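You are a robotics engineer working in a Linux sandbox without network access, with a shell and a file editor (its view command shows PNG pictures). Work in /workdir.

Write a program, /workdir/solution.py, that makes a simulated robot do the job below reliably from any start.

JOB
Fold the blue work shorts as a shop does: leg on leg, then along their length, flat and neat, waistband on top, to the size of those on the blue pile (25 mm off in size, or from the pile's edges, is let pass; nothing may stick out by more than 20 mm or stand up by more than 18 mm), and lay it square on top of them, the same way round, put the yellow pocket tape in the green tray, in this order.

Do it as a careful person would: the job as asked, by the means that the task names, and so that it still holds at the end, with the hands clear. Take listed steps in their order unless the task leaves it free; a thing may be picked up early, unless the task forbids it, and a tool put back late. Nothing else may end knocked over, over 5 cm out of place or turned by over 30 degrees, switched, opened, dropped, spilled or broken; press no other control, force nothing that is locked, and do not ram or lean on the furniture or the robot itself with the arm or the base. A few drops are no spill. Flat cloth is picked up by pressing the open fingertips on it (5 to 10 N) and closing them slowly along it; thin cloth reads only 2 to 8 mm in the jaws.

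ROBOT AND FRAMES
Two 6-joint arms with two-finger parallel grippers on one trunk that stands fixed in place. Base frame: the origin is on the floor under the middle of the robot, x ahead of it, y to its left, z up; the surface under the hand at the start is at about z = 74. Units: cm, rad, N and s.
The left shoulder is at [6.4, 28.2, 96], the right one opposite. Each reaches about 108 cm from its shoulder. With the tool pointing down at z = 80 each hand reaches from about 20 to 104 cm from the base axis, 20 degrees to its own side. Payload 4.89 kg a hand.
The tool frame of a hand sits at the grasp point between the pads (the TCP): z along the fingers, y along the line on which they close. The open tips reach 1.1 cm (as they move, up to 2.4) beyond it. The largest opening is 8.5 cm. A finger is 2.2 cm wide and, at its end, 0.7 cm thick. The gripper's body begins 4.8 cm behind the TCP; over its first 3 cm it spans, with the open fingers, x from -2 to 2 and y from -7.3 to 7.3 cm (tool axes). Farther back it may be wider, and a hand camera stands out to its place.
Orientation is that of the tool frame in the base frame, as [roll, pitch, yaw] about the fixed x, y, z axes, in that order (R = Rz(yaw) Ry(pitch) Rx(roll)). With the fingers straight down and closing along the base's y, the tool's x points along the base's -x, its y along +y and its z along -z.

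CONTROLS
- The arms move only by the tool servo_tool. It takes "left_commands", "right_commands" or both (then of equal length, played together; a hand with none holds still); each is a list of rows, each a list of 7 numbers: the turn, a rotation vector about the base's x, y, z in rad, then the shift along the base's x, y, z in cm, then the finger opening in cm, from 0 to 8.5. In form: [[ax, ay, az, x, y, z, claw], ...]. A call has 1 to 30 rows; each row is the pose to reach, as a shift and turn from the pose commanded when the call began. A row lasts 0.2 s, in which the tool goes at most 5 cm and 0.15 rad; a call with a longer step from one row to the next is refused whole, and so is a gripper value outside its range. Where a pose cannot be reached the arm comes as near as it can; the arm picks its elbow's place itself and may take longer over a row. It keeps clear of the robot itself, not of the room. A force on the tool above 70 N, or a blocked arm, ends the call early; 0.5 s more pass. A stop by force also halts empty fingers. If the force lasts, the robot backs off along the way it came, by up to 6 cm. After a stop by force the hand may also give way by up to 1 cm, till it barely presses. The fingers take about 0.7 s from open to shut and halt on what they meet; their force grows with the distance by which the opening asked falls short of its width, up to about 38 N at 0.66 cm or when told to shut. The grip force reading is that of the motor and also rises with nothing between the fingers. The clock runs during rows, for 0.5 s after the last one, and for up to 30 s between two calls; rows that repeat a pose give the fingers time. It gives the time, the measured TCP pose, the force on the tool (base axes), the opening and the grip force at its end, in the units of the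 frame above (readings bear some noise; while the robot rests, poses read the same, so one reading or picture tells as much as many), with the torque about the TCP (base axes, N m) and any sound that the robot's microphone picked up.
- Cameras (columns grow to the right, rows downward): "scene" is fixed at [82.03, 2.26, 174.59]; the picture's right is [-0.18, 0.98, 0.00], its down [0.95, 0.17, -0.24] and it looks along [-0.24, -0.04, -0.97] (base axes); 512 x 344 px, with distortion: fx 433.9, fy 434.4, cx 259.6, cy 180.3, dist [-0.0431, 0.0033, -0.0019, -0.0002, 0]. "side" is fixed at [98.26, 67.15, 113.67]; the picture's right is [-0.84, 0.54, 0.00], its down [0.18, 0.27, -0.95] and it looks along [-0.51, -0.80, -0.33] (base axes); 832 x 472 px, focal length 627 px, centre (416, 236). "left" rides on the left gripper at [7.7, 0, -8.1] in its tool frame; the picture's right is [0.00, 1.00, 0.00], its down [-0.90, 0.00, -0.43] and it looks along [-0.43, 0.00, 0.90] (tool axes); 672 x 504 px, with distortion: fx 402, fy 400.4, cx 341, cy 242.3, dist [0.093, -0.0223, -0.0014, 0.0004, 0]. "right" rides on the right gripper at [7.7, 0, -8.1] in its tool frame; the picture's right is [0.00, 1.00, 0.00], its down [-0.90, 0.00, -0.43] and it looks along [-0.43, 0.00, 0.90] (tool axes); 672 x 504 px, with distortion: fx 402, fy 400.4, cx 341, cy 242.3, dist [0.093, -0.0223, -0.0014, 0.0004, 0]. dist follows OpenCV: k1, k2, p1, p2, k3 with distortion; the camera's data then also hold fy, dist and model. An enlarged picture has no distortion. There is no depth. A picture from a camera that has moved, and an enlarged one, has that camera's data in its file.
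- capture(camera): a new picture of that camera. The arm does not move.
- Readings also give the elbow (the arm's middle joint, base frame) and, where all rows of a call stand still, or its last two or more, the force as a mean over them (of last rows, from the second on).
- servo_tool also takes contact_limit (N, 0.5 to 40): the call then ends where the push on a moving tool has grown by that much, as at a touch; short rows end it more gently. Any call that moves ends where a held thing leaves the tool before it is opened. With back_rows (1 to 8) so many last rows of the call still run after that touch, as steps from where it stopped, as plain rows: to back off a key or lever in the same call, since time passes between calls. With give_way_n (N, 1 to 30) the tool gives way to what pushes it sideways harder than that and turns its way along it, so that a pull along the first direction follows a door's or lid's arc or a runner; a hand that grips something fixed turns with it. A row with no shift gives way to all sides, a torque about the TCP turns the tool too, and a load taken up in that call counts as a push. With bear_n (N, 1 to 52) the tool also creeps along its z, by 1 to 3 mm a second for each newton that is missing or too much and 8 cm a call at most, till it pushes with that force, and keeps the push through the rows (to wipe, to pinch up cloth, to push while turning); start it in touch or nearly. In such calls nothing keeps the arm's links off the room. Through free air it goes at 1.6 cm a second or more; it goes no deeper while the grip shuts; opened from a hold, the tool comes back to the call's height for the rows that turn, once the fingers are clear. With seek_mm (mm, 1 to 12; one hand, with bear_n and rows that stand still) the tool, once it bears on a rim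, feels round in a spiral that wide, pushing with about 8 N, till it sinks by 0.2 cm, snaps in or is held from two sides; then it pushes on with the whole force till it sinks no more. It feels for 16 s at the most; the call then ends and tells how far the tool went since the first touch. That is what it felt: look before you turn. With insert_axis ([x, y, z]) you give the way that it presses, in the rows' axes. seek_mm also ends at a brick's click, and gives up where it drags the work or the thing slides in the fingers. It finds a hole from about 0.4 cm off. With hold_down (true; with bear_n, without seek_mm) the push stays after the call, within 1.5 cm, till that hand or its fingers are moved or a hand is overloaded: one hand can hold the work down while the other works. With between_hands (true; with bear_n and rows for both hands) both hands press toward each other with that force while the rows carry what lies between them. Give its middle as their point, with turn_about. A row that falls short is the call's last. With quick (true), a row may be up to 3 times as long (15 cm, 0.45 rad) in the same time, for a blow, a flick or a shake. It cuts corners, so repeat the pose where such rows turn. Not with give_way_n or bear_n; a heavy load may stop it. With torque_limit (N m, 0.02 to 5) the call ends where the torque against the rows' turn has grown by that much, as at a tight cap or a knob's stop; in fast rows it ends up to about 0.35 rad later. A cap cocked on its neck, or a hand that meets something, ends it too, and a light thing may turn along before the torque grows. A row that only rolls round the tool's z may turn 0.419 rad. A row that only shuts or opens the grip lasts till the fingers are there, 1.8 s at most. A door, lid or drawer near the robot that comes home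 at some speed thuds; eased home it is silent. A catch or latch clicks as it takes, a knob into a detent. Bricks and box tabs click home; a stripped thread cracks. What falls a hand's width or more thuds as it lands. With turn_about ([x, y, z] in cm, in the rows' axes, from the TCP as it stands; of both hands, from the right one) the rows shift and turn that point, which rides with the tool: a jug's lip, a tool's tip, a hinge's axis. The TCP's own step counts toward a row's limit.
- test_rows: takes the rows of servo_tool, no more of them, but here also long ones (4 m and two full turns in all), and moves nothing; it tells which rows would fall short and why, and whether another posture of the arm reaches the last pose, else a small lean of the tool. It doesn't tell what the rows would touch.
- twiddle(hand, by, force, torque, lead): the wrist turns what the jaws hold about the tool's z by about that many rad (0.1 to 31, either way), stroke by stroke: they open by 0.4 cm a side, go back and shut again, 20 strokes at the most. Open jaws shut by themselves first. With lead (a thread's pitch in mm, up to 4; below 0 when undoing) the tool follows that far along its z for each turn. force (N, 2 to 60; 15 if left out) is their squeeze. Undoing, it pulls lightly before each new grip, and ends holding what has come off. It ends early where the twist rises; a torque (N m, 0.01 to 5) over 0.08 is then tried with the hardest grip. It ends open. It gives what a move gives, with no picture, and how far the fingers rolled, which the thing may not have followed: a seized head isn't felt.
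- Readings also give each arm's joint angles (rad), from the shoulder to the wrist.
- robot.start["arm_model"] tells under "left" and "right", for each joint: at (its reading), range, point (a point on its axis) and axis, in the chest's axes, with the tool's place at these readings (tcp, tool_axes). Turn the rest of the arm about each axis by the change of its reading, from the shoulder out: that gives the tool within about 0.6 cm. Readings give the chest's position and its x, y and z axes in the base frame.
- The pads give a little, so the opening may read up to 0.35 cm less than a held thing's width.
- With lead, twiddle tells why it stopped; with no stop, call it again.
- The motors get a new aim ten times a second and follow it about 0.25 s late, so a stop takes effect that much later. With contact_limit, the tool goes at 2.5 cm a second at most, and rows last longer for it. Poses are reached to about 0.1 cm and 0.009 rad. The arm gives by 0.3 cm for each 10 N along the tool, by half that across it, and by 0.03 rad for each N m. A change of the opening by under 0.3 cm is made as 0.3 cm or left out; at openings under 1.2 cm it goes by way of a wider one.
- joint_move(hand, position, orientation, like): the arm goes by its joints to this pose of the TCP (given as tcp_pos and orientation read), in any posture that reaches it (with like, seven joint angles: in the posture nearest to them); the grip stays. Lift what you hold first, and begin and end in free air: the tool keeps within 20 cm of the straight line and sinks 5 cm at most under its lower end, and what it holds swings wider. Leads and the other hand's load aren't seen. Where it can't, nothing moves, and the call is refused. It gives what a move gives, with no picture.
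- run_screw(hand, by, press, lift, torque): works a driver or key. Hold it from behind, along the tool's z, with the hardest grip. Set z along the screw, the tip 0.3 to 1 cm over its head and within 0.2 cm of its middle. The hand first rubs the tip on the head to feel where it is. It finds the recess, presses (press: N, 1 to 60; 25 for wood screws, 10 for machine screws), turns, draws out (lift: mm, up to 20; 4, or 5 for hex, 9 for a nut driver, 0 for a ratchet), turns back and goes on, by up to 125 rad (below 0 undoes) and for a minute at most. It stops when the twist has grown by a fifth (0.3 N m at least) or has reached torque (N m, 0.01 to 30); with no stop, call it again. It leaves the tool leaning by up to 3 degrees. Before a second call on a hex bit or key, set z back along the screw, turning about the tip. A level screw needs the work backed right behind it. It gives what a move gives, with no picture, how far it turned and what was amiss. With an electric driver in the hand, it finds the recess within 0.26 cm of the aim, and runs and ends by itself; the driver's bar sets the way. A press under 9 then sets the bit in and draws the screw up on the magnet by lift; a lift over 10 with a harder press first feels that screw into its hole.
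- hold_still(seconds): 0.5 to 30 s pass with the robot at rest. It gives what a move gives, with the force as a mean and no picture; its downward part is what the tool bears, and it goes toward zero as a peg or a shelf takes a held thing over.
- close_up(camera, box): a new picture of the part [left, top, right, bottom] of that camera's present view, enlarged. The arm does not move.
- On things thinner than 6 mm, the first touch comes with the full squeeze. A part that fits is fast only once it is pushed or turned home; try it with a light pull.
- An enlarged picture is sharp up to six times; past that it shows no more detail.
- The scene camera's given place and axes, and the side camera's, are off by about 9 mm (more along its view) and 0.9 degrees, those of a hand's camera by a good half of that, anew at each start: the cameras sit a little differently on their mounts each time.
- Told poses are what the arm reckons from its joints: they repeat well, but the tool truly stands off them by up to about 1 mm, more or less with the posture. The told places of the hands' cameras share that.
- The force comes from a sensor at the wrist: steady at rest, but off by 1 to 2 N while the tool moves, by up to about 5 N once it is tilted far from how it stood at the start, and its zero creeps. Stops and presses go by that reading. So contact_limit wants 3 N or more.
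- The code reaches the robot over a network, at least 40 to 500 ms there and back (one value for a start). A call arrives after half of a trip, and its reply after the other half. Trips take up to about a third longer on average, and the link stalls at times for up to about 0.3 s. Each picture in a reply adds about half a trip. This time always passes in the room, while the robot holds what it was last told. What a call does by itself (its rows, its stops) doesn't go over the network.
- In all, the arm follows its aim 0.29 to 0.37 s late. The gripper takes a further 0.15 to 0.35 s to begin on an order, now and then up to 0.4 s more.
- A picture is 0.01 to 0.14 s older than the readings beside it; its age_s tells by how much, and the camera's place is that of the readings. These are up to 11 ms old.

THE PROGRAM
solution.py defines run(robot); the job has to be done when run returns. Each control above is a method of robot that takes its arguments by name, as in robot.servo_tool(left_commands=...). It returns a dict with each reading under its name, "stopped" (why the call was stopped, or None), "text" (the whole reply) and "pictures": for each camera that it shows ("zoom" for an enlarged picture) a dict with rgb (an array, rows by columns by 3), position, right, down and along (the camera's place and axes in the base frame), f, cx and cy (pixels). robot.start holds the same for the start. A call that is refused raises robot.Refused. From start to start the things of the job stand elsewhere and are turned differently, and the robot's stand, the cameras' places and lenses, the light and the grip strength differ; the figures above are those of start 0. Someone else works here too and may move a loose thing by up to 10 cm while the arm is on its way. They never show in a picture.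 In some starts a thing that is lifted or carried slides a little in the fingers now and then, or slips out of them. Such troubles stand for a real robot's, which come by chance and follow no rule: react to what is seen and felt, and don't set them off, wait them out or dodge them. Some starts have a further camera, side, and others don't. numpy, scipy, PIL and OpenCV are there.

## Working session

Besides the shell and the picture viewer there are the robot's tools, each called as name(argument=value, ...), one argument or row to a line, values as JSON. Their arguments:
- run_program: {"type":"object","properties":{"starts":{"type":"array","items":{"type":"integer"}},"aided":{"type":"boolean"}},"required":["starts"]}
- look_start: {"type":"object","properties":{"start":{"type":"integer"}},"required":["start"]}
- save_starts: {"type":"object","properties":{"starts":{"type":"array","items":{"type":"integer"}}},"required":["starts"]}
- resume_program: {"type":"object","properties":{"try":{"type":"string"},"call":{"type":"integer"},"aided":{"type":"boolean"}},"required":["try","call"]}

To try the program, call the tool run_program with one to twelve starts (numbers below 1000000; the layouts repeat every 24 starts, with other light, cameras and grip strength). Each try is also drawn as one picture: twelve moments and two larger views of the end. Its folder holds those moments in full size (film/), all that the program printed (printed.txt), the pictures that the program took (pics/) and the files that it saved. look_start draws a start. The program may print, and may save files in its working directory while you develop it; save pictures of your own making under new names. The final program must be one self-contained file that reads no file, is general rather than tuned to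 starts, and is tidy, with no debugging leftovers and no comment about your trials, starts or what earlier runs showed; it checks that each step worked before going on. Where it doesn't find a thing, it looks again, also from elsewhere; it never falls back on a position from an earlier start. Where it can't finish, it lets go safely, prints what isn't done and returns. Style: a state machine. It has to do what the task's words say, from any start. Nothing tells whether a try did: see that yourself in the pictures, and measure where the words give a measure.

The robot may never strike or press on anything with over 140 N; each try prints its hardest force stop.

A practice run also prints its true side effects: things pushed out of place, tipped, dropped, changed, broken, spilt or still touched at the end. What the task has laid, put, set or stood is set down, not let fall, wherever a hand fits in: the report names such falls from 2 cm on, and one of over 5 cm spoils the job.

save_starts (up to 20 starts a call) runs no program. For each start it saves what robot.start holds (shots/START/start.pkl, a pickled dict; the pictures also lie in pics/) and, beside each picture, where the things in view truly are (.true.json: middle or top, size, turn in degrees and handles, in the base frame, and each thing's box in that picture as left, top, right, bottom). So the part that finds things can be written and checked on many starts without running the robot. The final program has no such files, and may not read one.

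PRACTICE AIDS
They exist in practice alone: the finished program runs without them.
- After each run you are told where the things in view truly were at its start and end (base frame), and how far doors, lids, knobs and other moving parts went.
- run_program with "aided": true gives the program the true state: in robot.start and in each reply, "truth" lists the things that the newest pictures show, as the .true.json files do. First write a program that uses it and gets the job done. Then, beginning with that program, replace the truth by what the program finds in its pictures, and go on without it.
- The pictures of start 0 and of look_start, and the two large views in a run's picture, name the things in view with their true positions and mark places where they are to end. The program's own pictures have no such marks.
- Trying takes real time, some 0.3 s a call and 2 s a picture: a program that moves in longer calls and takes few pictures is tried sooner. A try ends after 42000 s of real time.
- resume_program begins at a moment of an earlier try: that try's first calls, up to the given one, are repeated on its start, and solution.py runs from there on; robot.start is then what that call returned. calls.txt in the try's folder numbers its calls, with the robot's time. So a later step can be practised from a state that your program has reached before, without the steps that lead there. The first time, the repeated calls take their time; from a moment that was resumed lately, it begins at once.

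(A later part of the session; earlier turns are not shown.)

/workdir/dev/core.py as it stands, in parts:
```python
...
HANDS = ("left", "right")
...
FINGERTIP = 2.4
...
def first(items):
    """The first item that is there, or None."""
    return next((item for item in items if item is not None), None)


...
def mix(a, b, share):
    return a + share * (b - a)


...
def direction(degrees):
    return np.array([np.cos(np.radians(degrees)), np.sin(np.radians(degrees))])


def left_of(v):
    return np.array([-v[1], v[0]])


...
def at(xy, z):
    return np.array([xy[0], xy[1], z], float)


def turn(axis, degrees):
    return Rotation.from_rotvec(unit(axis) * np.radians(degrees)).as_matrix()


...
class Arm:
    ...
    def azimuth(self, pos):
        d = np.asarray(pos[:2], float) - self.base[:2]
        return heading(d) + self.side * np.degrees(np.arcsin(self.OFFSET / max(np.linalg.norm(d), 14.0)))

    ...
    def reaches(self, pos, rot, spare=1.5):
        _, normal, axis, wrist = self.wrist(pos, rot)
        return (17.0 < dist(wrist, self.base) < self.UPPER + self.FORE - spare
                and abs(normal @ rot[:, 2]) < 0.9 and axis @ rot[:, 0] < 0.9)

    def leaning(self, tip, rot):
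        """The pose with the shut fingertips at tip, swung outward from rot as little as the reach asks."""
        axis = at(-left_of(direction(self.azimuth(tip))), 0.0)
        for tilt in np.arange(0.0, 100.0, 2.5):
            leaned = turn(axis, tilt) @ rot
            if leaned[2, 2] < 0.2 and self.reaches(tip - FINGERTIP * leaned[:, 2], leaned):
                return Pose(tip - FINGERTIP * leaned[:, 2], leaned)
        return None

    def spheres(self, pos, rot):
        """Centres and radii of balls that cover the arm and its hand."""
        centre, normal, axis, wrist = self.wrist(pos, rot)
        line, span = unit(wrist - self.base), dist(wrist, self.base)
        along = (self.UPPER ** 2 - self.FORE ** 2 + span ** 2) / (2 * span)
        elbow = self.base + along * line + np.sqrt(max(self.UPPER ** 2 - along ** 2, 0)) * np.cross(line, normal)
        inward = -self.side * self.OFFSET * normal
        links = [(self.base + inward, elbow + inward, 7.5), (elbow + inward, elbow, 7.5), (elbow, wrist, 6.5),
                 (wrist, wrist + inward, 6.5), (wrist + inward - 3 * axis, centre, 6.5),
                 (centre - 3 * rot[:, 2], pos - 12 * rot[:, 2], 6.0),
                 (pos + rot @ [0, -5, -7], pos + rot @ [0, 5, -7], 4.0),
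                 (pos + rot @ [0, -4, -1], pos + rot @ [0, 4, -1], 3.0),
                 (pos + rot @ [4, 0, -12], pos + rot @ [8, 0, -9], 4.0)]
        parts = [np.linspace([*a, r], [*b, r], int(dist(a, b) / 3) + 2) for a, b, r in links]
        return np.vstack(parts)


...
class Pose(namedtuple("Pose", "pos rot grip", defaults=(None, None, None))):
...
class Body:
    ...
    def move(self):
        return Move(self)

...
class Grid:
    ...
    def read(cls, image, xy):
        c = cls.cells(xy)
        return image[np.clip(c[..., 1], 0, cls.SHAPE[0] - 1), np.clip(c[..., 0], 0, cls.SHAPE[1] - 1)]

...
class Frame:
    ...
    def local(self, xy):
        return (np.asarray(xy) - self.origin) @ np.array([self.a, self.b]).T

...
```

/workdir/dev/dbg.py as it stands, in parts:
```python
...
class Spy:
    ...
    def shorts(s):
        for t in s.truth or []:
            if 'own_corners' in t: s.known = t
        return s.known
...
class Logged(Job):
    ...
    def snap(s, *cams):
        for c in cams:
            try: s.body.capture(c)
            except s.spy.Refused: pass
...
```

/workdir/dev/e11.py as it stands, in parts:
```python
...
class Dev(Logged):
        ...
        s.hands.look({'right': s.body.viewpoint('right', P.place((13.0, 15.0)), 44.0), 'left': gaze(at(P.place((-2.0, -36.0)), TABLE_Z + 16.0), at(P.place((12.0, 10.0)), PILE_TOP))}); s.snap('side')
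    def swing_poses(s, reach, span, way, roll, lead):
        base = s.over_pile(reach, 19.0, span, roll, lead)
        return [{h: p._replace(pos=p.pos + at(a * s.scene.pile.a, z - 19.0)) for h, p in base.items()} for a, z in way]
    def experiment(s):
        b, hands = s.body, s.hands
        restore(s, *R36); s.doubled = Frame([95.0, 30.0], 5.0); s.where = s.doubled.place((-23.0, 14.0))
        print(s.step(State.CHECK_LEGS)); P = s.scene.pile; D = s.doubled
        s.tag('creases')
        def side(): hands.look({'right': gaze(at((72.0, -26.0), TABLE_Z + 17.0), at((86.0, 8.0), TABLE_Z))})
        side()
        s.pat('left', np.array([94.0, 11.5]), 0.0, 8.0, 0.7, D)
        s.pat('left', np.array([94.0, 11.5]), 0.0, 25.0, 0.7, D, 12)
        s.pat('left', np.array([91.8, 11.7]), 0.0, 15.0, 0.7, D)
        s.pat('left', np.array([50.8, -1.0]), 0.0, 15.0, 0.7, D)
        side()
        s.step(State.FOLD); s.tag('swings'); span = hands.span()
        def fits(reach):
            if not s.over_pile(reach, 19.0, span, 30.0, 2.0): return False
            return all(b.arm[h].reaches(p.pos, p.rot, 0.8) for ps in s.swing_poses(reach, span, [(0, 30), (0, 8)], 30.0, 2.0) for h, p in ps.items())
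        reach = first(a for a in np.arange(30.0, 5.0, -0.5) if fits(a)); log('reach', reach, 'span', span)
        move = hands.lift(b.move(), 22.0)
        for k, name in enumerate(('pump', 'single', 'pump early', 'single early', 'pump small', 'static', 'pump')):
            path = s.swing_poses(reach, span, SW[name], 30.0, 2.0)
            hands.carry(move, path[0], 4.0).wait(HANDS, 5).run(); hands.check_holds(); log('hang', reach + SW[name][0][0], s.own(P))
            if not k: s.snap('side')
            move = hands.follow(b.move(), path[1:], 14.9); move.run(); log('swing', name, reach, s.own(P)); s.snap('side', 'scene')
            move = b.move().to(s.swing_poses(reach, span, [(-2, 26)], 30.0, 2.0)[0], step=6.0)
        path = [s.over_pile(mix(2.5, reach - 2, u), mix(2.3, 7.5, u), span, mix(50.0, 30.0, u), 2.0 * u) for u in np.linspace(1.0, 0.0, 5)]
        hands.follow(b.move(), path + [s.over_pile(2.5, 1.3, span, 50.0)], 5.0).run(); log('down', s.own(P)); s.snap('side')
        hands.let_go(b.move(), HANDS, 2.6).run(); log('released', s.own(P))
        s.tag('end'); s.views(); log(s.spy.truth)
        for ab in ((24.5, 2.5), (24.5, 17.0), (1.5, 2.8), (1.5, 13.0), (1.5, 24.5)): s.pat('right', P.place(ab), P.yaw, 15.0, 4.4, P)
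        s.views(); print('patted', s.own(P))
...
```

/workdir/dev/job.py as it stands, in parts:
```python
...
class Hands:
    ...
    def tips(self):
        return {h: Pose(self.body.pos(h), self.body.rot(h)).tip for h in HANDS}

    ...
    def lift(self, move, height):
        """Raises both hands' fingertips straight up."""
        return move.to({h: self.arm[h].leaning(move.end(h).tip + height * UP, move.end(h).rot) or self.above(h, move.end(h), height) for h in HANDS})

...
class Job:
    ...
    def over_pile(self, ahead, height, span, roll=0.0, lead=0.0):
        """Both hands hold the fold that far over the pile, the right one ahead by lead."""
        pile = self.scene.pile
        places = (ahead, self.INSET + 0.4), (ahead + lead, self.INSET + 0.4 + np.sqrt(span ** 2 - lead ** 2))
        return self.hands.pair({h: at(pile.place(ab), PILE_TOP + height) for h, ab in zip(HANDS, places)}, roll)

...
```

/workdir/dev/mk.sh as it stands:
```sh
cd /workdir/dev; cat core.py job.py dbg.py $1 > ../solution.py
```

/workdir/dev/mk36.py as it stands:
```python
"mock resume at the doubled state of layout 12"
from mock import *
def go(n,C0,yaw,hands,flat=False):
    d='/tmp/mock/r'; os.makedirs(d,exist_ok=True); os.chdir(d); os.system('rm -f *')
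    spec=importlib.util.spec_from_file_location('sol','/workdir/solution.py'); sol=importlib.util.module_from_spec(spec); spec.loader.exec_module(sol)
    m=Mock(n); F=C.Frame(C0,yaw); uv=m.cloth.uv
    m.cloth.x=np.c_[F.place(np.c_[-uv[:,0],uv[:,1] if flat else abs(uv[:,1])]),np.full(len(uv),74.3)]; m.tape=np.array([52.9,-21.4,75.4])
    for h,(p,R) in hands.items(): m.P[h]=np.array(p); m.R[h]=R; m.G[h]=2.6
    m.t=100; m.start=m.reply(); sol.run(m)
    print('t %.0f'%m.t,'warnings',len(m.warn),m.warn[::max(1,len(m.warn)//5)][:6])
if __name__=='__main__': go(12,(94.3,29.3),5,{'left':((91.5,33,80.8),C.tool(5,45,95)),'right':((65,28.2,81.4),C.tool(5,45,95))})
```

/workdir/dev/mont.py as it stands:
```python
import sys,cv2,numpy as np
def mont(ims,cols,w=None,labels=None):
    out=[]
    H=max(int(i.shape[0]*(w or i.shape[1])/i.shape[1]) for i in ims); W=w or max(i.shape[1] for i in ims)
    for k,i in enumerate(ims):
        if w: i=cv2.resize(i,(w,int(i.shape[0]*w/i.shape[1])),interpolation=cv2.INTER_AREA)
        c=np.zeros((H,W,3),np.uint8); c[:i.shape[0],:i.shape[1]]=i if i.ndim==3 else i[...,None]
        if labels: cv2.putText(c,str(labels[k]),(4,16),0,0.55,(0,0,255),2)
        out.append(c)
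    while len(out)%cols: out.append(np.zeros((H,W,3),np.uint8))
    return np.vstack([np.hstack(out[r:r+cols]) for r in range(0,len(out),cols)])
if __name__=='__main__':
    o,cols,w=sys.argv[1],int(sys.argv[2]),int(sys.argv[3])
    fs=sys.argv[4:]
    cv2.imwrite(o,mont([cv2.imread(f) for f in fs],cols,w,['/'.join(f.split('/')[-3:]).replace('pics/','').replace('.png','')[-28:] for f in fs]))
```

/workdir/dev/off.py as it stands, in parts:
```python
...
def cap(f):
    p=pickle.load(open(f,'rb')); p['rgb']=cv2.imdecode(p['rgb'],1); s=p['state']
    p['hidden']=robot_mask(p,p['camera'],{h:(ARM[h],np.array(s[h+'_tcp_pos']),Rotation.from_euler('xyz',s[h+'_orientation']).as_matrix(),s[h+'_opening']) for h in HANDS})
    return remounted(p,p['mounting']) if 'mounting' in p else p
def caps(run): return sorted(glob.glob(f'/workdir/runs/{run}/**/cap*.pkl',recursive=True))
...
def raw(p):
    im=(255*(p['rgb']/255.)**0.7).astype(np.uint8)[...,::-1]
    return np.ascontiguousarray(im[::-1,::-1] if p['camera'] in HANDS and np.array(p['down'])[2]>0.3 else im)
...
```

```bash
cd /workdir/dev; python3 - <<'E'
s=open('core.py').read()
old=s[s.index('    def leaning(self, tip, rot):'):s.index('    def spheres(')]
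new='''    def leaning_path(self, tips, rot, spare=1.5):
        """Poses with the shut fingertips at the tips, all swung outward from rot as little as the reach asks."""
        axis = at(-left_of(direction(self.azimuth(tips[-1]))), 0.0)
        for tilt in np.arange(0.0, 100.0, 2.5):
            leaned = turn(axis, tilt) @ rot
            if leaned[2, 2] < 0.2 and all(self.reaches(tip - FINGERTIP * leaned[:, 2], leaned, spare) for tip in tips[::-1]):
                return [Pose(tip - FINGERTIP * leaned[:, 2], leaned) for tip in tips]
        return None

    def leaning(self, tip, rot):
        return first(self.leaning_path([tip], rot) or [])

'''
open('core.py','w').write(s.replace(old,new))
s=open('e11.py').read()
old=s[s.index('    def swing_poses'):s.index('    def experiment')]
new='''    def swing_poses(s, reach, span, way, roll, lead):
        P = s.scene.pile; near = s.over_pile(2.5, 19.0, span, roll, lead); paths = {}
        for h, p in near.items():
            paths[h] = s.body.arm[h].leaning_path([p.tip + at((reach - 2.5 + a) * P.a, z - 19.0) for a, z in [*way, (0, 30), (0, 8)]], p.rot, 0.8)
        return [dict(zip(HANDS, ps)) for ps in zip(*paths.values())][:-2] if all(paths.values()) else None
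'''
s=s.replace(old,new)
old=s[s.index('        def fits(reach)'):s.index('        reach = first')]
s=s.replace(old,"        def fits(reach): return s.swing_poses(reach, span, [], 30.0, 2.0) is not None\n")
s=s.replace("path = [s.over_pile(mix(2.5, reach - 2, u)","path = [s.over_pile(mix(2.5, reach - 3, u)")
open('e11.py','w').write(s)
E
sh mk.sh e11.py; python3 mk36.py; grep -vE "^  #|own" /tmp/mock/r/log.txt | cut -c1-200 | tail -28; grep rows /tmp/mock/r/log.txt | cut -c1-130 | sed -n 18,36p
```

```text
clock 1798485610.9285102 100 ['truth', 'pictures']
State.FOLD
patted C [9.6, 3.1, 79.2] W [10.4, 19.9, 77.5] [11.2, 23.2, 77.5] H [19.1, 25.3, 79.8] [19.5, 28.9, 74.7] top 81.1 box []
clock 1798485613.6160254
t 235 warnings 0 []
pat [-1.6 18.3] 8.0 tip z 75.45 C [0.2, 2.2, 74.3] W [0.2, 19.3, 74.3] [0.2, 19.3, 74.3] H [-46.2, 30.2, 74.3] [-46.2, 30.2, 74.3] top 74.3 box []
pat [-1.6 18.3] 25.0 tip z 75.45 C [0.2, 2.2, 74.3] W [0.2, 19.3, 74.3] [0.2, 19.3, 74.3] H [-46.2, 30.2, 74.3] [-46.2, 30.2, 74.3] top 74.3 box []
pat [-3.8 17.9] 15.0 tip z 75.37 C [0.2, 2.2, 74.3] W [0.2, 19.3, 74.3] [0.2, 19.3, 74.3] H [-46.2, 30.2, 74.3] [-46.2, 30.2, 74.3] top 74.3 box []
pat [-45.7  26.9] 15.0 tip z 75.30 C [0.2, 2.2, 74.3] W [0.2, 19.3, 74.3] [0.2, 19.3, 74.3] H [-46.2, 30.2, 74.3] [-46.2, 30.2, 74.3] top 74.3 box []
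== FOLD
== swings
reach 17.0 span 22.200048844078765
hang 15.5 C [17.8, 3.4, 80.0] W [17.2, 18.5, 80.2] [18.7, 22.6, 79.6] H [19.2, 25.8, 88.0] [18.1, 26.4, 87.9] top 108.0 box []
swing pump 17.0 C [11.1, 3.2, 79.2] W [13.1, 19.8, 77.5] [11.2, 23.3, 77.5] H [30.9, 26.7, 74.3] [30.0, 27.2, 74.3] top 86.3 box []
hang 0.0 C [-3.4, 3.8, 81.0] W [0.6, 18.7, 81.2] [0.2, 22.6, 80.6] H [4.1, 25.3, 89.0] [2.4, 26.2, 88.9] top 109.0 box []
swing single 17.0 C [17.6, 3.3, 79.0] W [23.6, 18.3, 77.5] [20.9, 20.5, 74.4] H [28.1, 27.0, 74.3] [26.7, 27.6, 74.3] top 86.4 box []
hang 15.5 C [12.3, 3.7, 80.0] W [15.6, 18.7, 80.2] [16.0, 22.5, 79.6] H [19.2, 25.9, 88.0] [15.7, 27.5, 88.1] top 108.0 box []
swing pump early 17.0 C [4.7, 4.3, 79.8] W [6.7, 21.2, 77.5] [5.7, 23.5, 77.5] H [22.3, 25.4, 74.7] [30.0, 24.2, 74.3] top 86.3 box []
hang 0.0 C [-3.5, 3.7, 81.0] W [0.4, 18.7, 81.2] [0.5, 22.6, 80.6] H [3.6, 25.5, 89.0] [1.5, 27.2, 89.0] top 109.0 box []
swing single early 17.0 C [8.0, 3.7, 79.6] W [10.6, 20.3, 77.5] [9.3, 23.3, 77.5] H [29.1, 25.8, 74.3] [28.1, 26.8, 74.3] top 86.3 box []
hang 16.0 C [13.5, 3.7, 78.9] W [17.6, 18.6, 79.2] [17.4, 22.6, 78.6] H [19.0, 23.9, 87.0] [16.0, 27.4, 87.1] top 107.0 box []
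swing pump small 17.0 C [10.4, 3.4, 79.6] W [13.3, 20.1, 77.5] [10.9, 22.9, 77.5] H [27.9, 21.7, 74.3] [28.0, 26.2, 74.3] top 87.1 box []
hang 17.0 C [14.2, 3.7, 78.9] W [18.4, 18.7, 79.2] [18.1, 22.5, 78.6] H [19.9, 23.8, 87.0] [18.9, 26.6, 86.9] top 107.0 box []
swing static 17.0 C [17.3, 4.7, 80.5] W [18.9, 19.3, 77.5] [17.9, 22.2, 77.5] H [19.4, 27.1, 77.5] [19.4, 24.0, 77.5] top 86.2 box []
hang 15.5 C [12.6, 3.7, 79.9] W [16.4, 18.7, 80.2] [15.9, 22.5, 79.6] H [15.5, 27.2, 88.1] [16.7, 27.9, 88.1] top 108.0 box []
swing pump 17.0 C [10.4, 3.7, 79.8] W [12.7, 20.6, 77.5] [11.9, 23.1, 77.5] H [27.4, 22.6, 74.3] [29.9, 26.5, 74.3] top 86.2 box []
released C [9.6, 3.1, 79.2] W [10.4, 19.9, 77.5] [11.2, 23.2, 77.5] H [19.1, 25.3, 79.8] [19.5, 28.9, 74.7] top 81.1 box []
== end
pat [24.5  2.5] 15.0 tip z 79.07 C [9.6, 3.1, 79.2] W [10.4, 19.9, 77.5] [11.2, 23.2, 77.5] H [19.1, 25.3, 79.8] [19.5, 28.9, 74.7] top 81.1 box []
pat [24.5 17. ] 15.0 tip z 79.00 C [9.6, 3.1, 79.2] W [10.4, 19.9, 77.5] [11.2, 23.2, 77.5] H [19.1, 25.3, 79.8] [19.5, 28.9, 74.7] top 81.1 box []
pat [1.5 2.8] 15.0 tip z 79.00 C [9.6, 3.1, 79.2] W [10.4, 19.9, 77.5] [11.2, 23.2, 77.5] H [19.1, 25.3, 79.8] [19.5, 28.9, 74.7] top 81.1 box []
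pat [ 1.5 13. ] 15.0 tip z 79.00 C [9.6, 3.1, 79.2] W [10.4, 19.9, 77.5] [11.2, 23.2, 77.5] H [19.1, 25.3, 79.8] [19.5, 28.9, 74.7] top 81.1 box []
pat [ 1.5 24.5] 15.0 tip z 79.00 C [9.6, 3.1, 79.2] W [10.4, 19.9, 77.5] [11.2, 23.2, 77.5] H [19.1, 25.3, 79.8] [19.5, 28.9, 74.7] top 81.1 box []
  #23 rows 3 wall 1 t 142.1  L [67.5 25.  80.7] F[0 0 0] o0.48 R [69.4  2.9 80.7] F[0 0 0] o0.96
  #24 rows 30 wall 1 t 149.2  L [ 86.  -25.  108.2] F[0 0 0] o0.48 R [ 81.9 -47.2 109.3] F[0 0 0] o0.96
  #25 rows 2 wall 1 t 150.7  L [ 86.  -25.  108.2] F[0 0 0] o0.48 R [ 81.9 -47.2 109.3] F[0 0 0] o0.96
  #27 rows 6 wall 1 t 153.4  L [ 87.3 -25.5  86.2] F[0 0 0] o0.48 R [ 83.2 -47.7  87.3] F[0 0 0] o0.96
  #30 rows 16 wall 1 t 158.4  L [ 71.2 -20.2 109.2] F[0 0 0] o0.48 R [ 67.1 -42.4 110.3] F[0 0 0] o0.96
  #31 rows 4 wall 1 t 160.3  L [ 87.3 -25.5  86.2] F[0 0 0] o0.48 R [ 83.2 -47.7  87.3] F[0 0 0] o0.96
  #34 rows 12 wall 1 t 164.5  L [ 86.  -25.  108.2] F[0 0 0] o0.48 R [ 81.9 -47.2 109.3] F[0 0 0] o0.96
  #35 rows 6 wall 1 t 166.8  L [ 87.3 -25.5  86.2] F[0 0 0] o0.48 R [ 83.2 -47.7  87.3] F[0 0 0] o0.96
  #38 rows 16 wall 2 t 171.8  L [ 71.2 -20.2 109.2] F[0 0 0] o0.48 R [ 67.1 -42.4 110.3] F[0 0 0] o0.96
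  #39 rows 4 wall 2 t 173.7  L [ 87.3 -25.5  86.2] F[0 0 0] o0.48 R [ 83.2 -47.7  87.3] F[0 0 0] o0.96
  #42 rows 12 wall 2 t 177.9  L [ 86.4 -25.2 107.2] F[0 0 0] o0.48 R [ 82.3 -47.3 108.3] F[0 0 0] o0.96
  #43 rows 6 wall 2 t 180.2  L [ 87.3 -25.5  87.2] F[0 0 0] o0.48 R [ 83.2 -47.7  88.3] F[0 0 0] o0.96
  #46 rows 11 wall 2 t 184.2  L [ 87.4 -25.5 107.2] F[0 0 0] o0.48 R [ 83.3 -47.7 108.3] F[0 0 0] o0.96
  #47 rows 6 wall 2 t 186.5  L [ 78.8 -22.7  86.2] F[0 0 0] o0.48 R [ 74.7 -44.9  87.3] F[0 0 0] o0.96
  #50 rows 12 wall 2 t 190.7  L [ 86.  -25.  108.2] F[0 0 0] o0.48 R [ 81.9 -47.2 109.3] F[0 0 0] o0.96
  #51 rows 6 wall 2 t 193.0  L [ 87.3 -25.5  86.2] F[0 0 0] o0.48 R [ 83.2 -47.7  87.3] F[0 0 0] o0.96
  #54 rows 8 wall 2 t 196.4  L [ 73.8 -21.2  80. ] F[0 0 0] o0.48 R [ 66.9 -42.3  80. ] F[0 0 0] o0.96
  #56 rows 7 wall 2 t 199.2  L [ 70.2 -20.   83.3] F[0 0 0] o2.60 R [ 63.4 -41.1  83.3] F[0 0 0] o2.60
  #57 rows 8 wall 2 t 201.9  L [83.2  5.7 92.5] F[0 0 0] o8.50 R [ 81.4 -36.5 107.9] F[0 0 0] o8.50
```

```bash
cd /workdir/dev; python3 - <<'E'
s=open('e11.py').read()
s=s.replace("'static', 'pump')):\n","'static', None)):\n            name = name or max(got, key=got.get)\n")
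s=s.replace("        move = hands.lift(b.move(), 22.0)\n","        move = hands.lift(b.move(), 22.0); got = {}\n")
s=s.replace("s.snap('side', 'scene')\n","s.snap('side', 'scene')\n            t = s.spy.shorts(); got[name] = min(P.local(q[:2])[0] for q in [t['neck'], *t['own_corners'][2:]])\n")
open('e11.py','w').write(s)
E
sh mk.sh e11.py; python3 mk36.py
```

```text
clock 1798485625.0462236 100 ['truth', 'pictures']
State.FOLD
patted C [14.3, 4.2, 80.4] W [18.8, 18.9, 77.5] [17.1, 20.6, 77.5] H [19.2, 25.1, 80.3] [20.3, 28.3, 77.5] top 80.7 box []
clock 1798485627.8007882
t 235 warnings 0 []
```

resume_program(
  try="011_start36",
  call=67,
  aided=true,
)

```text
start 36: the program ran to its end; ended at 288 s after 79 calls; force stops 0; side effects: none; picture: runs/012_start36/film.png
truly, at the start (base frame, cm): blue work shorts middle [78.3, 5.8, 76.6], its own corners (two of the hem, then the upper outer ends) [[80.3, 13.6, 74.1], [82.9, -3.8, 74.1], [77.7, 6.8, 76.1], [80.6, 8.1, 76.8]], the middle of its top edge [81.6, 13.3, 76.4], 21% lying open; yellow pocket tape middle [63.5, 36.3, 75.4], turned 55.0 degrees; green tray top [55.5, -36.0, 74.4], turned -90.0 degrees; green tray middle [55.5, -36.0, 75.2], turned -90.0 degrees; folded blue work shorts middle [82.1, -37.1, 76.4], turned -108.0 degrees; folded blue work shorts middle [82.3, -35.8, 74.8], turned -110.0 degrees
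truly, at the end (base frame, cm): blue work shorts middle [81.9, -34.6, 78.1], its own corners (two of the hem, then the upper outer ends) [[84.0, -51.9, 79.5], [82.7, -52.8, 77.3], [93.7, -44.5, 79.2], [95.9, -42.5, 77.7]], the middle of its top edge [99.7, -26.6, 79.5], 31% lying open; yellow pocket tape middle [52.9, -21.4, 75.4], turned 55.0 degrees; green tray top [55.5, -36.0, 74.4], turned -90.0 degrees; folded blue work shorts middle [82.1, -37.1, 76.4], turned -108.0 degrees; folded blue work shorts middle [82.3, -35.8, 74.8], turned -110.0 degrees; green tray middle [55.5, -36.0, 75.2], turned -90.0 degrees
clock 1798488330.4238844 169.3 ['truth', 'pictures', 'arm_model']
State.FOLD
patted C [27.1, 0.3, 79.5] W [26.9, 19.1, 79.2] [28.4, 16.6, 77.7] H [19.9, 29.2, 79.5] [19.0, 30.4, 77.3] top 80.1 box [[0.2, 27.9], [19.0, 30.4], [27.3, -0.2], [1.1, 0.4]]
clock 1798490878.4392152
```

run_program(
  starts=[36],
  aided=true,
)

```text
start 36: the program ran to its end; ended at 0 s after 0 calls; force stops 0; side effects: none; picture: runs/013_start36/film.png
truly, at the start (base frame, cm): blue work shorts middle [78.3, 5.8, 76.6], its own corners (two of the hem, then the upper outer ends) [[80.3, 13.6, 74.1], [82.9, -3.8, 74.1], [77.7, 6.8, 76.1], [80.6, 8.1, 76.8]], the middle of its top edge [81.6, 13.3, 76.4], 21% lying open; yellow pocket tape middle [63.5, 36.3, 75.4], turned 55.0 degrees; green tray top [55.5, -36.0, 74.4], turned -90.0 degrees; green tray middle [55.5, -36.0, 75.2], turned -90.0 degrees; folded blue work shorts middle [82.1, -37.1, 76.4], turned -108.0 degrees; folded blue work shorts middle [82.3, -35.8, 74.8], turned -110.0 degrees
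truly, at the end (base frame, cm): blue work shorts middle [78.3, 5.8, 76.6], its own corners (two of the hem, then the upper outer ends) [[80.3, 13.6, 74.1], [82.9, -3.8, 74.1], [77.7, 6.8, 76.1], [80.6, 8.1, 76.8]], the middle of its top edge [81.6, 13.3, 76.4], 21% lying open; yellow pocket tape middle [63.5, 36.3, 75.4], turned 55.0 degrees; green tray top [55.5, -36.0, 74.4], turned -90.0 degrees; green tray middle [55.5, -36.0, 75.2], turned -90.0 degrees; folded blue work shorts middle [82.1, -37.1, 76.4], turned -108.0 degrees; folded blue work shorts middle [82.3, -35.8, 74.8], turned -110.0 degrees
clock 1798491032.6752825 0.0 ['truth', 'pictures', 'arm_model']
```

```bash
cd /workdir/runs; grep -vE "^  #|own " 012_start36/log.txt | cut -c1-250; grep -E "^  #.*rows" 012_start36/log.txt | cut -c1-150
```

```text
== CHECK_LEGS
doubled [94.3 29.4] 3.7772314033587313 C [-0.2, 0.3, 75.0] W [-0.7, 19.1, 77.2] [-1.2, 17.7, 75.4] H [-46.4, 28.8, 74.1] [-47.2, 28.5, 76.2] top 77.6 box [[-46.6, 3.0], [-46.3, 29.8], [-0.7, 19.1], [-0.2, 0.3]] twist {'left': -90.0, 'right': -90.0}
covers 1.0 beyond 1.348449945449829 pile [ 74. -18.] -17.843964998375668
== creases
pat [-1.5 17.8] 8.0 tip z 74.65 C [-0.2, 0.2, 75.0] W [-0.3, 19.2, 75.6] [-1.1, 17.4, 74.4] H [-46.4, 28.8, 74.1] [-47.2, 28.5, 76.1] top 77.6 box [[-46.6, 3.0], [-46.3, 29.8], [-0.3, 19.2], [-0.2, 0.2]]
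pat [-1.5 17.8] 25.0 tip z 74.53 C [-0.2, 0.2, 75.0] W [0.0, 19.3, 75.6] [-0.9, 17.5, 74.3] H [-46.4, 28.8, 74.1] [-47.2, 28.5, 76.1] top 77.6 box [[-46.6, 3.0], [-46.3, 29.8], [0.0, 19.3], [-0.2, 0.2]]
pat [-3.7 17.5] 15.0 tip z 74.49 C [-0.2, 0.2, 75.0] W [0.1, 19.3, 75.7] [-0.8, 17.5, 74.3] H [-46.4, 28.8, 74.1] [-47.2, 28.5, 76.1] top 77.6 box [[-46.6, 3.0], [-46.3, 29.8], [0.1, 19.3], [-0.2, 0.2]]
pat [-45.4  27.4] 15.0 tip z 74.36 C [-0.2, 0.2, 75.0] W [0.1, 19.3, 75.7] [-0.8, 17.5, 74.3] H [-46.4, 28.7, 74.1] [-47.1, 29.6, 75.6] top 77.3 box [[-46.6, 3.0], [-47.1, 29.6], [0.1, 19.3], [-0.2, 0.2]]
== FOLD
== swings
reach 17.5 span 22.41337862061369
hang 16.0 C [25.1, 2.3, 85.9] W [21.9, 17.2, 84.0] [19.1, 15.4, 82.3] H [18.5, 28.9, 89.1] [15.7, 29.8, 89.7] top 109.4 box [[14.6, 29.1], [19.2, 28.7], [24.9, 1.7], [14.9, 0.0]]
swing pump 17.5 C [33.0, -1.5, 75.0] W [34.2, 17.6, 74.9] [33.7, 14.7, 74.1] H [23.6, 27.5, 74.5] [19.4, 28.3, 77.3] top 87.7 box [[13.1, 26.8], [34.2, 17.6], [33.0, -1.5], [16.3, -0.0]]
hang 0.5 C [8.1, 1.8, 86.1] W [4.4, 17.2, 84.8] [1.8, 15.5, 83.0] H [2.1, 28.6, 89.9] [-0.1, 28.9, 91.3] top 110.2 box [[-1.8, 28.1], [3.5, 28.3], [7.8, 1.1], [-0.7, -0.0]]
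swing single 17.5 C [28.7, -1.6, 78.8] W [29.2, 17.4, 78.1] [28.7, 14.5, 76.2] H [19.8, 28.0, 78.0] [16.7, 28.5, 77.3] top 87.5 box [[11.3, 26.8], [20.9, 27.4], [28.8, -1.7], [12.2, 2.8]]
hang 16.0 C [22.5, 1.8, 84.5] W [19.0, 17.3, 83.6] [16.0, 15.4, 82.0] H [16.9, 28.5, 89.4] [14.6, 28.9, 90.7] top 109.2 box [[13.1, 27.8], [19.1, 28.1], [22.2, 0.9], [15.0, -0.0]]
swing pump early 17.5 C [35.9, -1.1, 75.3] W [36.3, 17.9, 75.3] [36.7, 14.9, 74.1] H [27.8, 28.1, 74.4] [24.1, 28.6, 74.1] top 87.6 box [[17.6, 29.2], [28.8, 27.0], [35.9, -1.1], [16.4, -0.1]]
hang 0.5 C [8.6, 1.1, 86.1] W [5.5, 17.0, 84.9] [2.8, 15.1, 82.9] H [3.2, 28.6, 90.4] [0.6, 29.1, 91.2] top 110.3 box [[-1.1, 27.8], [3.3, 28.5], [8.2, 0.4], [-0.5, 0.0]]
swing single early 17.5 C [33.0, -2.3, 75.2] W [34.8, 16.8, 75.1] [34.0, 13.9, 74.1] H [26.7, 27.4, 74.7] [23.1, 28.0, 74.2] top 87.5 box [[17.0, 29.4], [27.7, 26.5], [33.0, -2.3], [16.3, -0.0]]
hang 16.5 C [22.7, 1.8, 83.6] W [19.1, 17.3, 82.7] [16.0, 15.4, 81.2] H [17.6, 28.7, 88.3] [14.9, 29.3, 89.5] top 108.3 box [[14.0, 28.6], [19.4, 28.2], [22.4, 1.0], [15.5, 0.0]]
swing pump small 17.5 C [33.5, -1.6, 75.2] W [34.2, 17.4, 74.9] [34.1, 14.5, 74.1] H [26.4, 27.6, 74.8] [22.5, 28.1, 74.2] top 88.6 box [[17.2, 29.4], [27.3, 26.8], [33.5, -1.6], [16.3, -0.0]]
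hang 17.5 C [23.7, 1.8, 83.5] W [20.1, 17.1, 82.6] [17.1, 15.4, 81.1] H [18.7, 28.7, 88.1] [16.0, 29.4, 89.4] top 108.2 box [[15.0, 28.4], [20.5, 28.1], [23.4, 1.0], [16.5, -0.0]]
swing static 17.5 C [22.5, -0.1, 78.0] W [20.8, 18.1, 77.5] [17.6, 15.6, 77.3] H [17.9, 27.6, 78.5] [14.4, 29.5, 77.8] top 87.5 box [[6.4, 29.2], [17.5, 28.1], [22.5, -0.1], [4.1, 2.7]]
hang 16.0 C [24.9, 0.6, 85.6] W [22.2, 17.1, 84.3] [19.5, 15.0, 82.5] H [19.2, 28.5, 89.4] [16.3, 29.6, 90.3] top 109.4 box [[14.5, 28.1], [19.2, 28.5], [24.9, 0.6], [15.0, -0.0]]
swing pump early 17.5 C [35.7, -1.2, 75.5] W [36.5, 17.7, 75.8] [36.8, 14.9, 74.3] H [28.8, 28.2, 74.9] [24.6, 29.0, 74.1] top 87.5 box [[17.9, 29.5], [28.8, 28.2], [35.7, -1.2], [16.4, 0.0]]
released C [27.0, 0.3, 79.7] W [26.9, 19.0, 79.6] [28.4, 16.6, 78.0] H [19.9, 29.2, 79.5] [19.0, 30.4, 77.3] top 80.1 box [[0.3, 27.9], [19.0, 30.4], [27.2, -0.1], [0.8, 0.9]]
== end
[{'name': 'blue work shorts', 'centre': [81.9, -34.6, 78.2], 'corners': [[65.7, -44.7, 78.9], [82.7, -52.8, 77.3], [99.9, -26.3, 78.8], [74.4, -19.1, 77.9]], 'top_z': 80.1, 'own_corners': [[84.0, -51.9, 79.5], [82.7, -52.8, 77.3], [93.7, -44.4, 79.6]
pat [24.5  2.5] 15.0 tip z 77.82 C [27.1, 0.2, 79.5] W [26.9, 19.1, 79.6] [28.4, 16.6, 78.0] H [19.9, 29.2, 79.5] [19.0, 30.4, 77.3] top 80.1 box [[0.3, 27.9], [19.0, 30.4], [27.3, -0.2], [0.8, 0.9]]
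pat [24.5 17. ] 15.0 tip z 77.72 C [27.1, 0.2, 79.5] W [26.9, 19.1, 79.1] [28.4, 16.6, 77.7] H [19.9, 29.2, 79.5] [19.0, 30.4, 77.3] top 80.1 box [[0.3, 27.9], [19.0, 30.4], [27.3, -0.2], [0.8, 0.9]]
pat [1.5 2.8] 15.0 tip z 77.93 C [27.1, 0.2, 79.5] W [26.9, 19.1, 79.2] [28.4, 16.6, 77.7] H [19.9, 29.2, 79.5] [19.0, 30.4, 77.3] top 80.1 box [[0.3, 27.9], [19.0, 30.4], [27.3, -0.2], [1.1, 0.4]]
pat [ 1.5 13. ] 15.0 tip z 78.00 C [27.1, 0.2, 79.5] W [26.9, 19.1, 79.2] [28.4, 16.6, 77.7] H [19.9, 29.2, 79.5] [19.0, 30.4, 77.3] top 80.1 box [[0.2, 27.9], [19.0, 30.4], [27.3, -0.2], [1.1, 0.4]]
pat [ 1.5 24.5] 15.0 tip z 77.78 C [27.1, 0.3, 79.5] W [26.9, 19.1, 79.2] [28.4, 16.6, 77.7] H [19.9, 29.2, 79.5] [19.0, 30.4, 77.3] top 80.1 box [[0.2, 27.9], [19.0, 30.4], [27.3, -0.2], [1.1, 0.4]]
  #1 rows 10 wall 2565 t 172.2  L [ 68.6  15.  117.6] F[ 0.1  1.2 -0.6] o8.50 R [ 76.7 -36.3 117.6] F[-0.8  0.  -0.2] o8.50
  #5 rows 7 wall 2575 t 175.3  R [ 76.3 -15.7  91.6] F[-0.6 -0.2 -4.6] o8.50
  #7 rows 8 wall 2590 t 177.9  L [93.7 11.4 77.9] F[0.9 0.1 0.9] o0.00
  #8 rows 5 wall 2616 t 179.6  L [94.  11.5 77. ] F[-1.6 -0.3  7.5] o0.00
  #9 rows 2 wall 2633 t 180.8  L [94.  11.5 82.1] F[ 0.4  0.  -0.4] o0.00
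  #10 rows 3 wall 2644 t 182.1  L [93.8 11.4 77.9] F[0.4 0.  1.3] o0.00
  #11 rows 12 wall 2697 t 185.2  L [94.2 11.4 76.9] F[-5.6  1.8 24.4] o0.00
  #12 rows 2 wall 2715 t 186.4  L [94.2 11.4 80.9] F[ 0.1 -0.6 -0.1] o0.00
  #13 rows 3 wall 2731 t 187.7  L [91.7 11.8 77.8] F[0.4 0.6 0.5] o0.00
  #14 rows 5 wall 2777 t 189.4  L [91.9 11.7 76.9] F[-3.3  1.  13.6] o0.00
  #15 rows 2 wall 2808 t 190.6  L [91.9 11.7 81.6] F[ 0.   0.3 -0.3] o0.00
  #16 rows 10 wall 2831 t 193.4  L [50.9 -1.  77.7] F[0.  1.  0.4] o0.00
  #17 rows 5 wall 2871 t 195.1  L [50.9 -1.1 76.8] F[-2.6  0.5 15.4] o0.00
  #18 rows 2 wall 2893 t 196.3  L [50.9 -1.  81.7] F[-0.1  0.6 -0.3] o0.00
  #19 rows 2 wall 2897 t 197.4  R [ 76.3 -15.7  91.6] F[-0.1  0.1 -4.8] o8.50
  #21 rows 12 wall 2918 t 200.8  L [67.8 25.2 76.6] F[0.  0.6 0.9] o6.04 R [69.2  2.9 76.7] F[-0.1 -0.1  0.8] o6.08
  #22 rows 12 wall 3071 t 206.1  L [67.8 25.1 76.9] F[-0.9 -0.9  7. ] o0.66 R [69.4  2.9 76.9] F[1.1 1.2 7.1] o0.70
  #23 rows 2 wall 3106 t 207.2  L [67.7 25.1 80.3] F[ 0.6  0.  -1.1] o0.62 R [69.1  2.8 80.3] F[-0.3  1.  -0.6] o0.70
  #24 rows 30 wall 3319 t 214.1  L [ 86.3 -24.9 108.2] F[ 0.6 -2.1 -0.9] o0.62 R [ 82.3 -47.2 109.3] F[1.4 4.  0.8] o0.66
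  #25 rows 2 wall 3354 t 215.2  L [ 86.3 -24.9 108.1] F[ 0.5 -2.1 -0.2] o0.62 R [ 82.3 -47.3 109.2] F[1.6 4.4 0.7] o0.66
  #27 rows 6 wall 3426 t 217.5  L [ 87.7 -25.3  86.5] F[ 0.2 -1.8  0.4] o0.62 R [ 83.5 -47.7  87.5] F[1.5 3.9 2. ] o0.66
  #30 rows 15 wall 3544 t 221.7  L [ 71.4 -20.1 108.9] F[ 0.6 -3.8 -0.8] o0.62 R [ 67.5 -42.6 110.1] F[1.9 5.4 0.2] o0.66
  #31 rows 4 wall 3594 t 223.5  L [ 87.7 -25.3  86.3] F[ 0.4 -2.1  1.2] o0.62 R [ 83.6 -47.8  87.4] F[1.3 4.6 1.8] o0.66
  #34 rows 11 wall 3690 t 226.9  L [ 86.4 -24.9 107.8] F[ 0.9 -2.3 -1. ] o0.62 R [ 82.3 -47.3 109.1] F[1.3 3.6 0.2] o0.66
  #35 rows 6 wall 3744 t 229.0  L [ 87.6 -25.3  86.3] F[ 0.4 -2.4  1.1] o0.62 R [ 83.6 -47.7  87.4] F[1.6 4.1 2. ] o0.66
  #38 rows 16 wall 3870 t 233.4  L [ 71.6 -20.2 109. ] F[ 1.1 -2.3 -0.4] o0.62 R [ 67.5 -42.5 110.2] F[1.6 3.3 0.5] o0.66
  #39 rows 4 wall 3908 t 235.0  L [ 87.6 -25.3  86.3] F[ 0.9 -2.1  0.8] o0.62 R [ 83.7 -47.8  87.4] F[1.5 3.8 1.6] o0.66
  #42 rows 11 wall 3990 t 238.4  L [ 86.8 -25.1 107.1] F[ 0.5 -2.4 -1. ] o0.62 R [ 82.7 -47.5 108.2] F[1.5 3.6 0.2] o0.66
  #43 rows 6 wall 4037 t 240.4  L [ 87.6 -25.3  87.4] F[ 1.1 -1.2  0.7] o0.62 R [ 83.6 -47.7  88.5] F[1.1 2.7 2.5] o0.66
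  #46 rows 11 wall 4119 t 243.8  L [ 87.8 -25.4 107. ] F[ 0.4 -3.5 -0.6] o0.62 R [ 83.7 -47.8 108. ] F[1.2 4.3 0.4] o0.66
  #47 rows 6 wall 4167 t 245.8  L [ 79.2 -22.6  86.1] F[ 0.4 -2.7  0.2] o0.59 R [ 75.  -45.   87.3] F[1.4 3.6 1.8] o0.66
  #50 rows 12 wall 4378 t 249.3  L [ 86.3 -24.9 108.1] F[ 1.  -1.6 -0.9] o0.62 R [ 82.3 -47.3 109.3] F[1.1 3.2 0.1] o0.66
  #51 rows 6 wall 4520 t 251.6  L [ 87.7 -25.4  86.2] F[ 0.7 -2.   0.3] o0.59 R [ 83.6 -47.8  87.3] F[1.2 3.2 1.7] o0.66
  #54 rows 9 wall 4632 t 254.6  L [ 73.6 -20.9  80.1] F[ 0.3 -1.1  2.1] o0.59 R [ 66.8 -42.4  80.1] F[2.2 3.6 4.3] o0.66
  #56 rows 7 wall 4696 t 257.5  L [ 70.1 -19.8  83.2] F[ 1.5 -0.8  0.7] o2.65 R [ 63.2 -41.2  83.2] F[2.9 3.  3.2] o2.61
  #57 rows 8 wall 4702 t 260.2  L [82.9  6.  92.5] F[0.1 2.9 0.8] o8.50 R [ 81.4 -36.3 108. ] F[-0.4 -0.7 -0.1] o8.46
  #61 rows 6 wall 4720 t 262.8  R [ 96.3 -27.8  81.4] F[-0.4  0.4  0.7] o0.00
  #62 rows 5 wall 4757 t 264.6  R [ 96.5 -27.9  80.2] F[-2.8  1.3 10.2] o0.00
  #63 rows 2 wall 4781 t 265.8  R [ 96.6 -27.9  85. ] F[0.2 0.5 0.1] o0.00
  #64 rows 6 wall 4796 t 267.8  R [ 92.  -41.7  81.4] F[-0.7 -0.1  0.8] o0.00
  #65 rows 5 wall 4836 t 269.5  R [ 92.1 -41.7  80.1] F[-4.1  0.3 12.4] o0.00
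  #66 rows 2 wall 4859 t 270.6  R [ 92.1 -41.7  84.9] F[-0.4  0.  -0.3] o0.00
  #67 rows 7 wall 4872 t 272.8  R [ 74.5 -21.2  81.4] F[-0.6  0.2  1.2] o0.00
  #68 rows 5 wall 4912 t 274.5  R [ 74.6 -21.1  80.3] F[-1.2  1.2  8.9] o0.00
  #69 rows 2 wall 4937 t 275.7  R [ 74.6 -21.2  85.4] F[ 0.  -0.3 -0.3] o0.00
  #70 rows 5 wall 4948 t 277.4  R [ 71.4 -30.9  81.4] F[-0.2 -0.3  0.9] o0.00
  #71 rows 5 wall 4990 t 279.1  R [ 71.4 -30.8  80.4] F[-3.9  0.4 12.8] o0.00
  #72 rows 2 wall 5012 t 280.3  R [ 71.4 -30.9  85.3] F[ 0.1  0.1 -0.2] o0.00
  #73 rows 5 wall 5027 t 282.0  R [ 67.8 -41.8  81.4] F[0.  0.1 0.8] o0.00
  #74 rows 5 wall 5071 t 283.8  R [ 67.9 -41.8  80.2] F[-4.  -0.5 12.2] o0.00
  #75 rows 2 wall 5096 t 284.9  R [ 67.8 -41.8  85.2] F[-0.1 -0.1 -0.2] o0.00
  #76 rows 5 wall 5101 t 286.8  L [82.9  6.  92.5] F[-0.2  3.   0.5] o8.50 R [ 81.4 -36.3 108. ] F[-0.9 -1.3  0.1] o8.46
```

```bash
cd /workdir/dev; python3 - <<'E'
from off import *
R='/workdir/runs/012_start36/cap%03d.pkl'
print([f[-7:-4] for f in caps('012_start36')])
def crop(n,box,s=2):
    im=raw(cap(R%n)); return cv2.resize(im[box[1]:box[3],box[0]:box[2]],None,fx=s,fy=s,interpolation=cv2.INTER_CUBIC)
ims=[raw(cap(R%n)) for n in (6,20,58,59,77,78)]
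cv2.imwrite('/tmp/a.png',mont(ims,2,672))
E
```

```text
['002', '003', '004', '006', '020', '026', '028', '029', '032', '033', '036', '037', '040', '041', '044', '045', '048', '049', '052', '053', '055', '058', '059', '060', '077', '078', '079']
```

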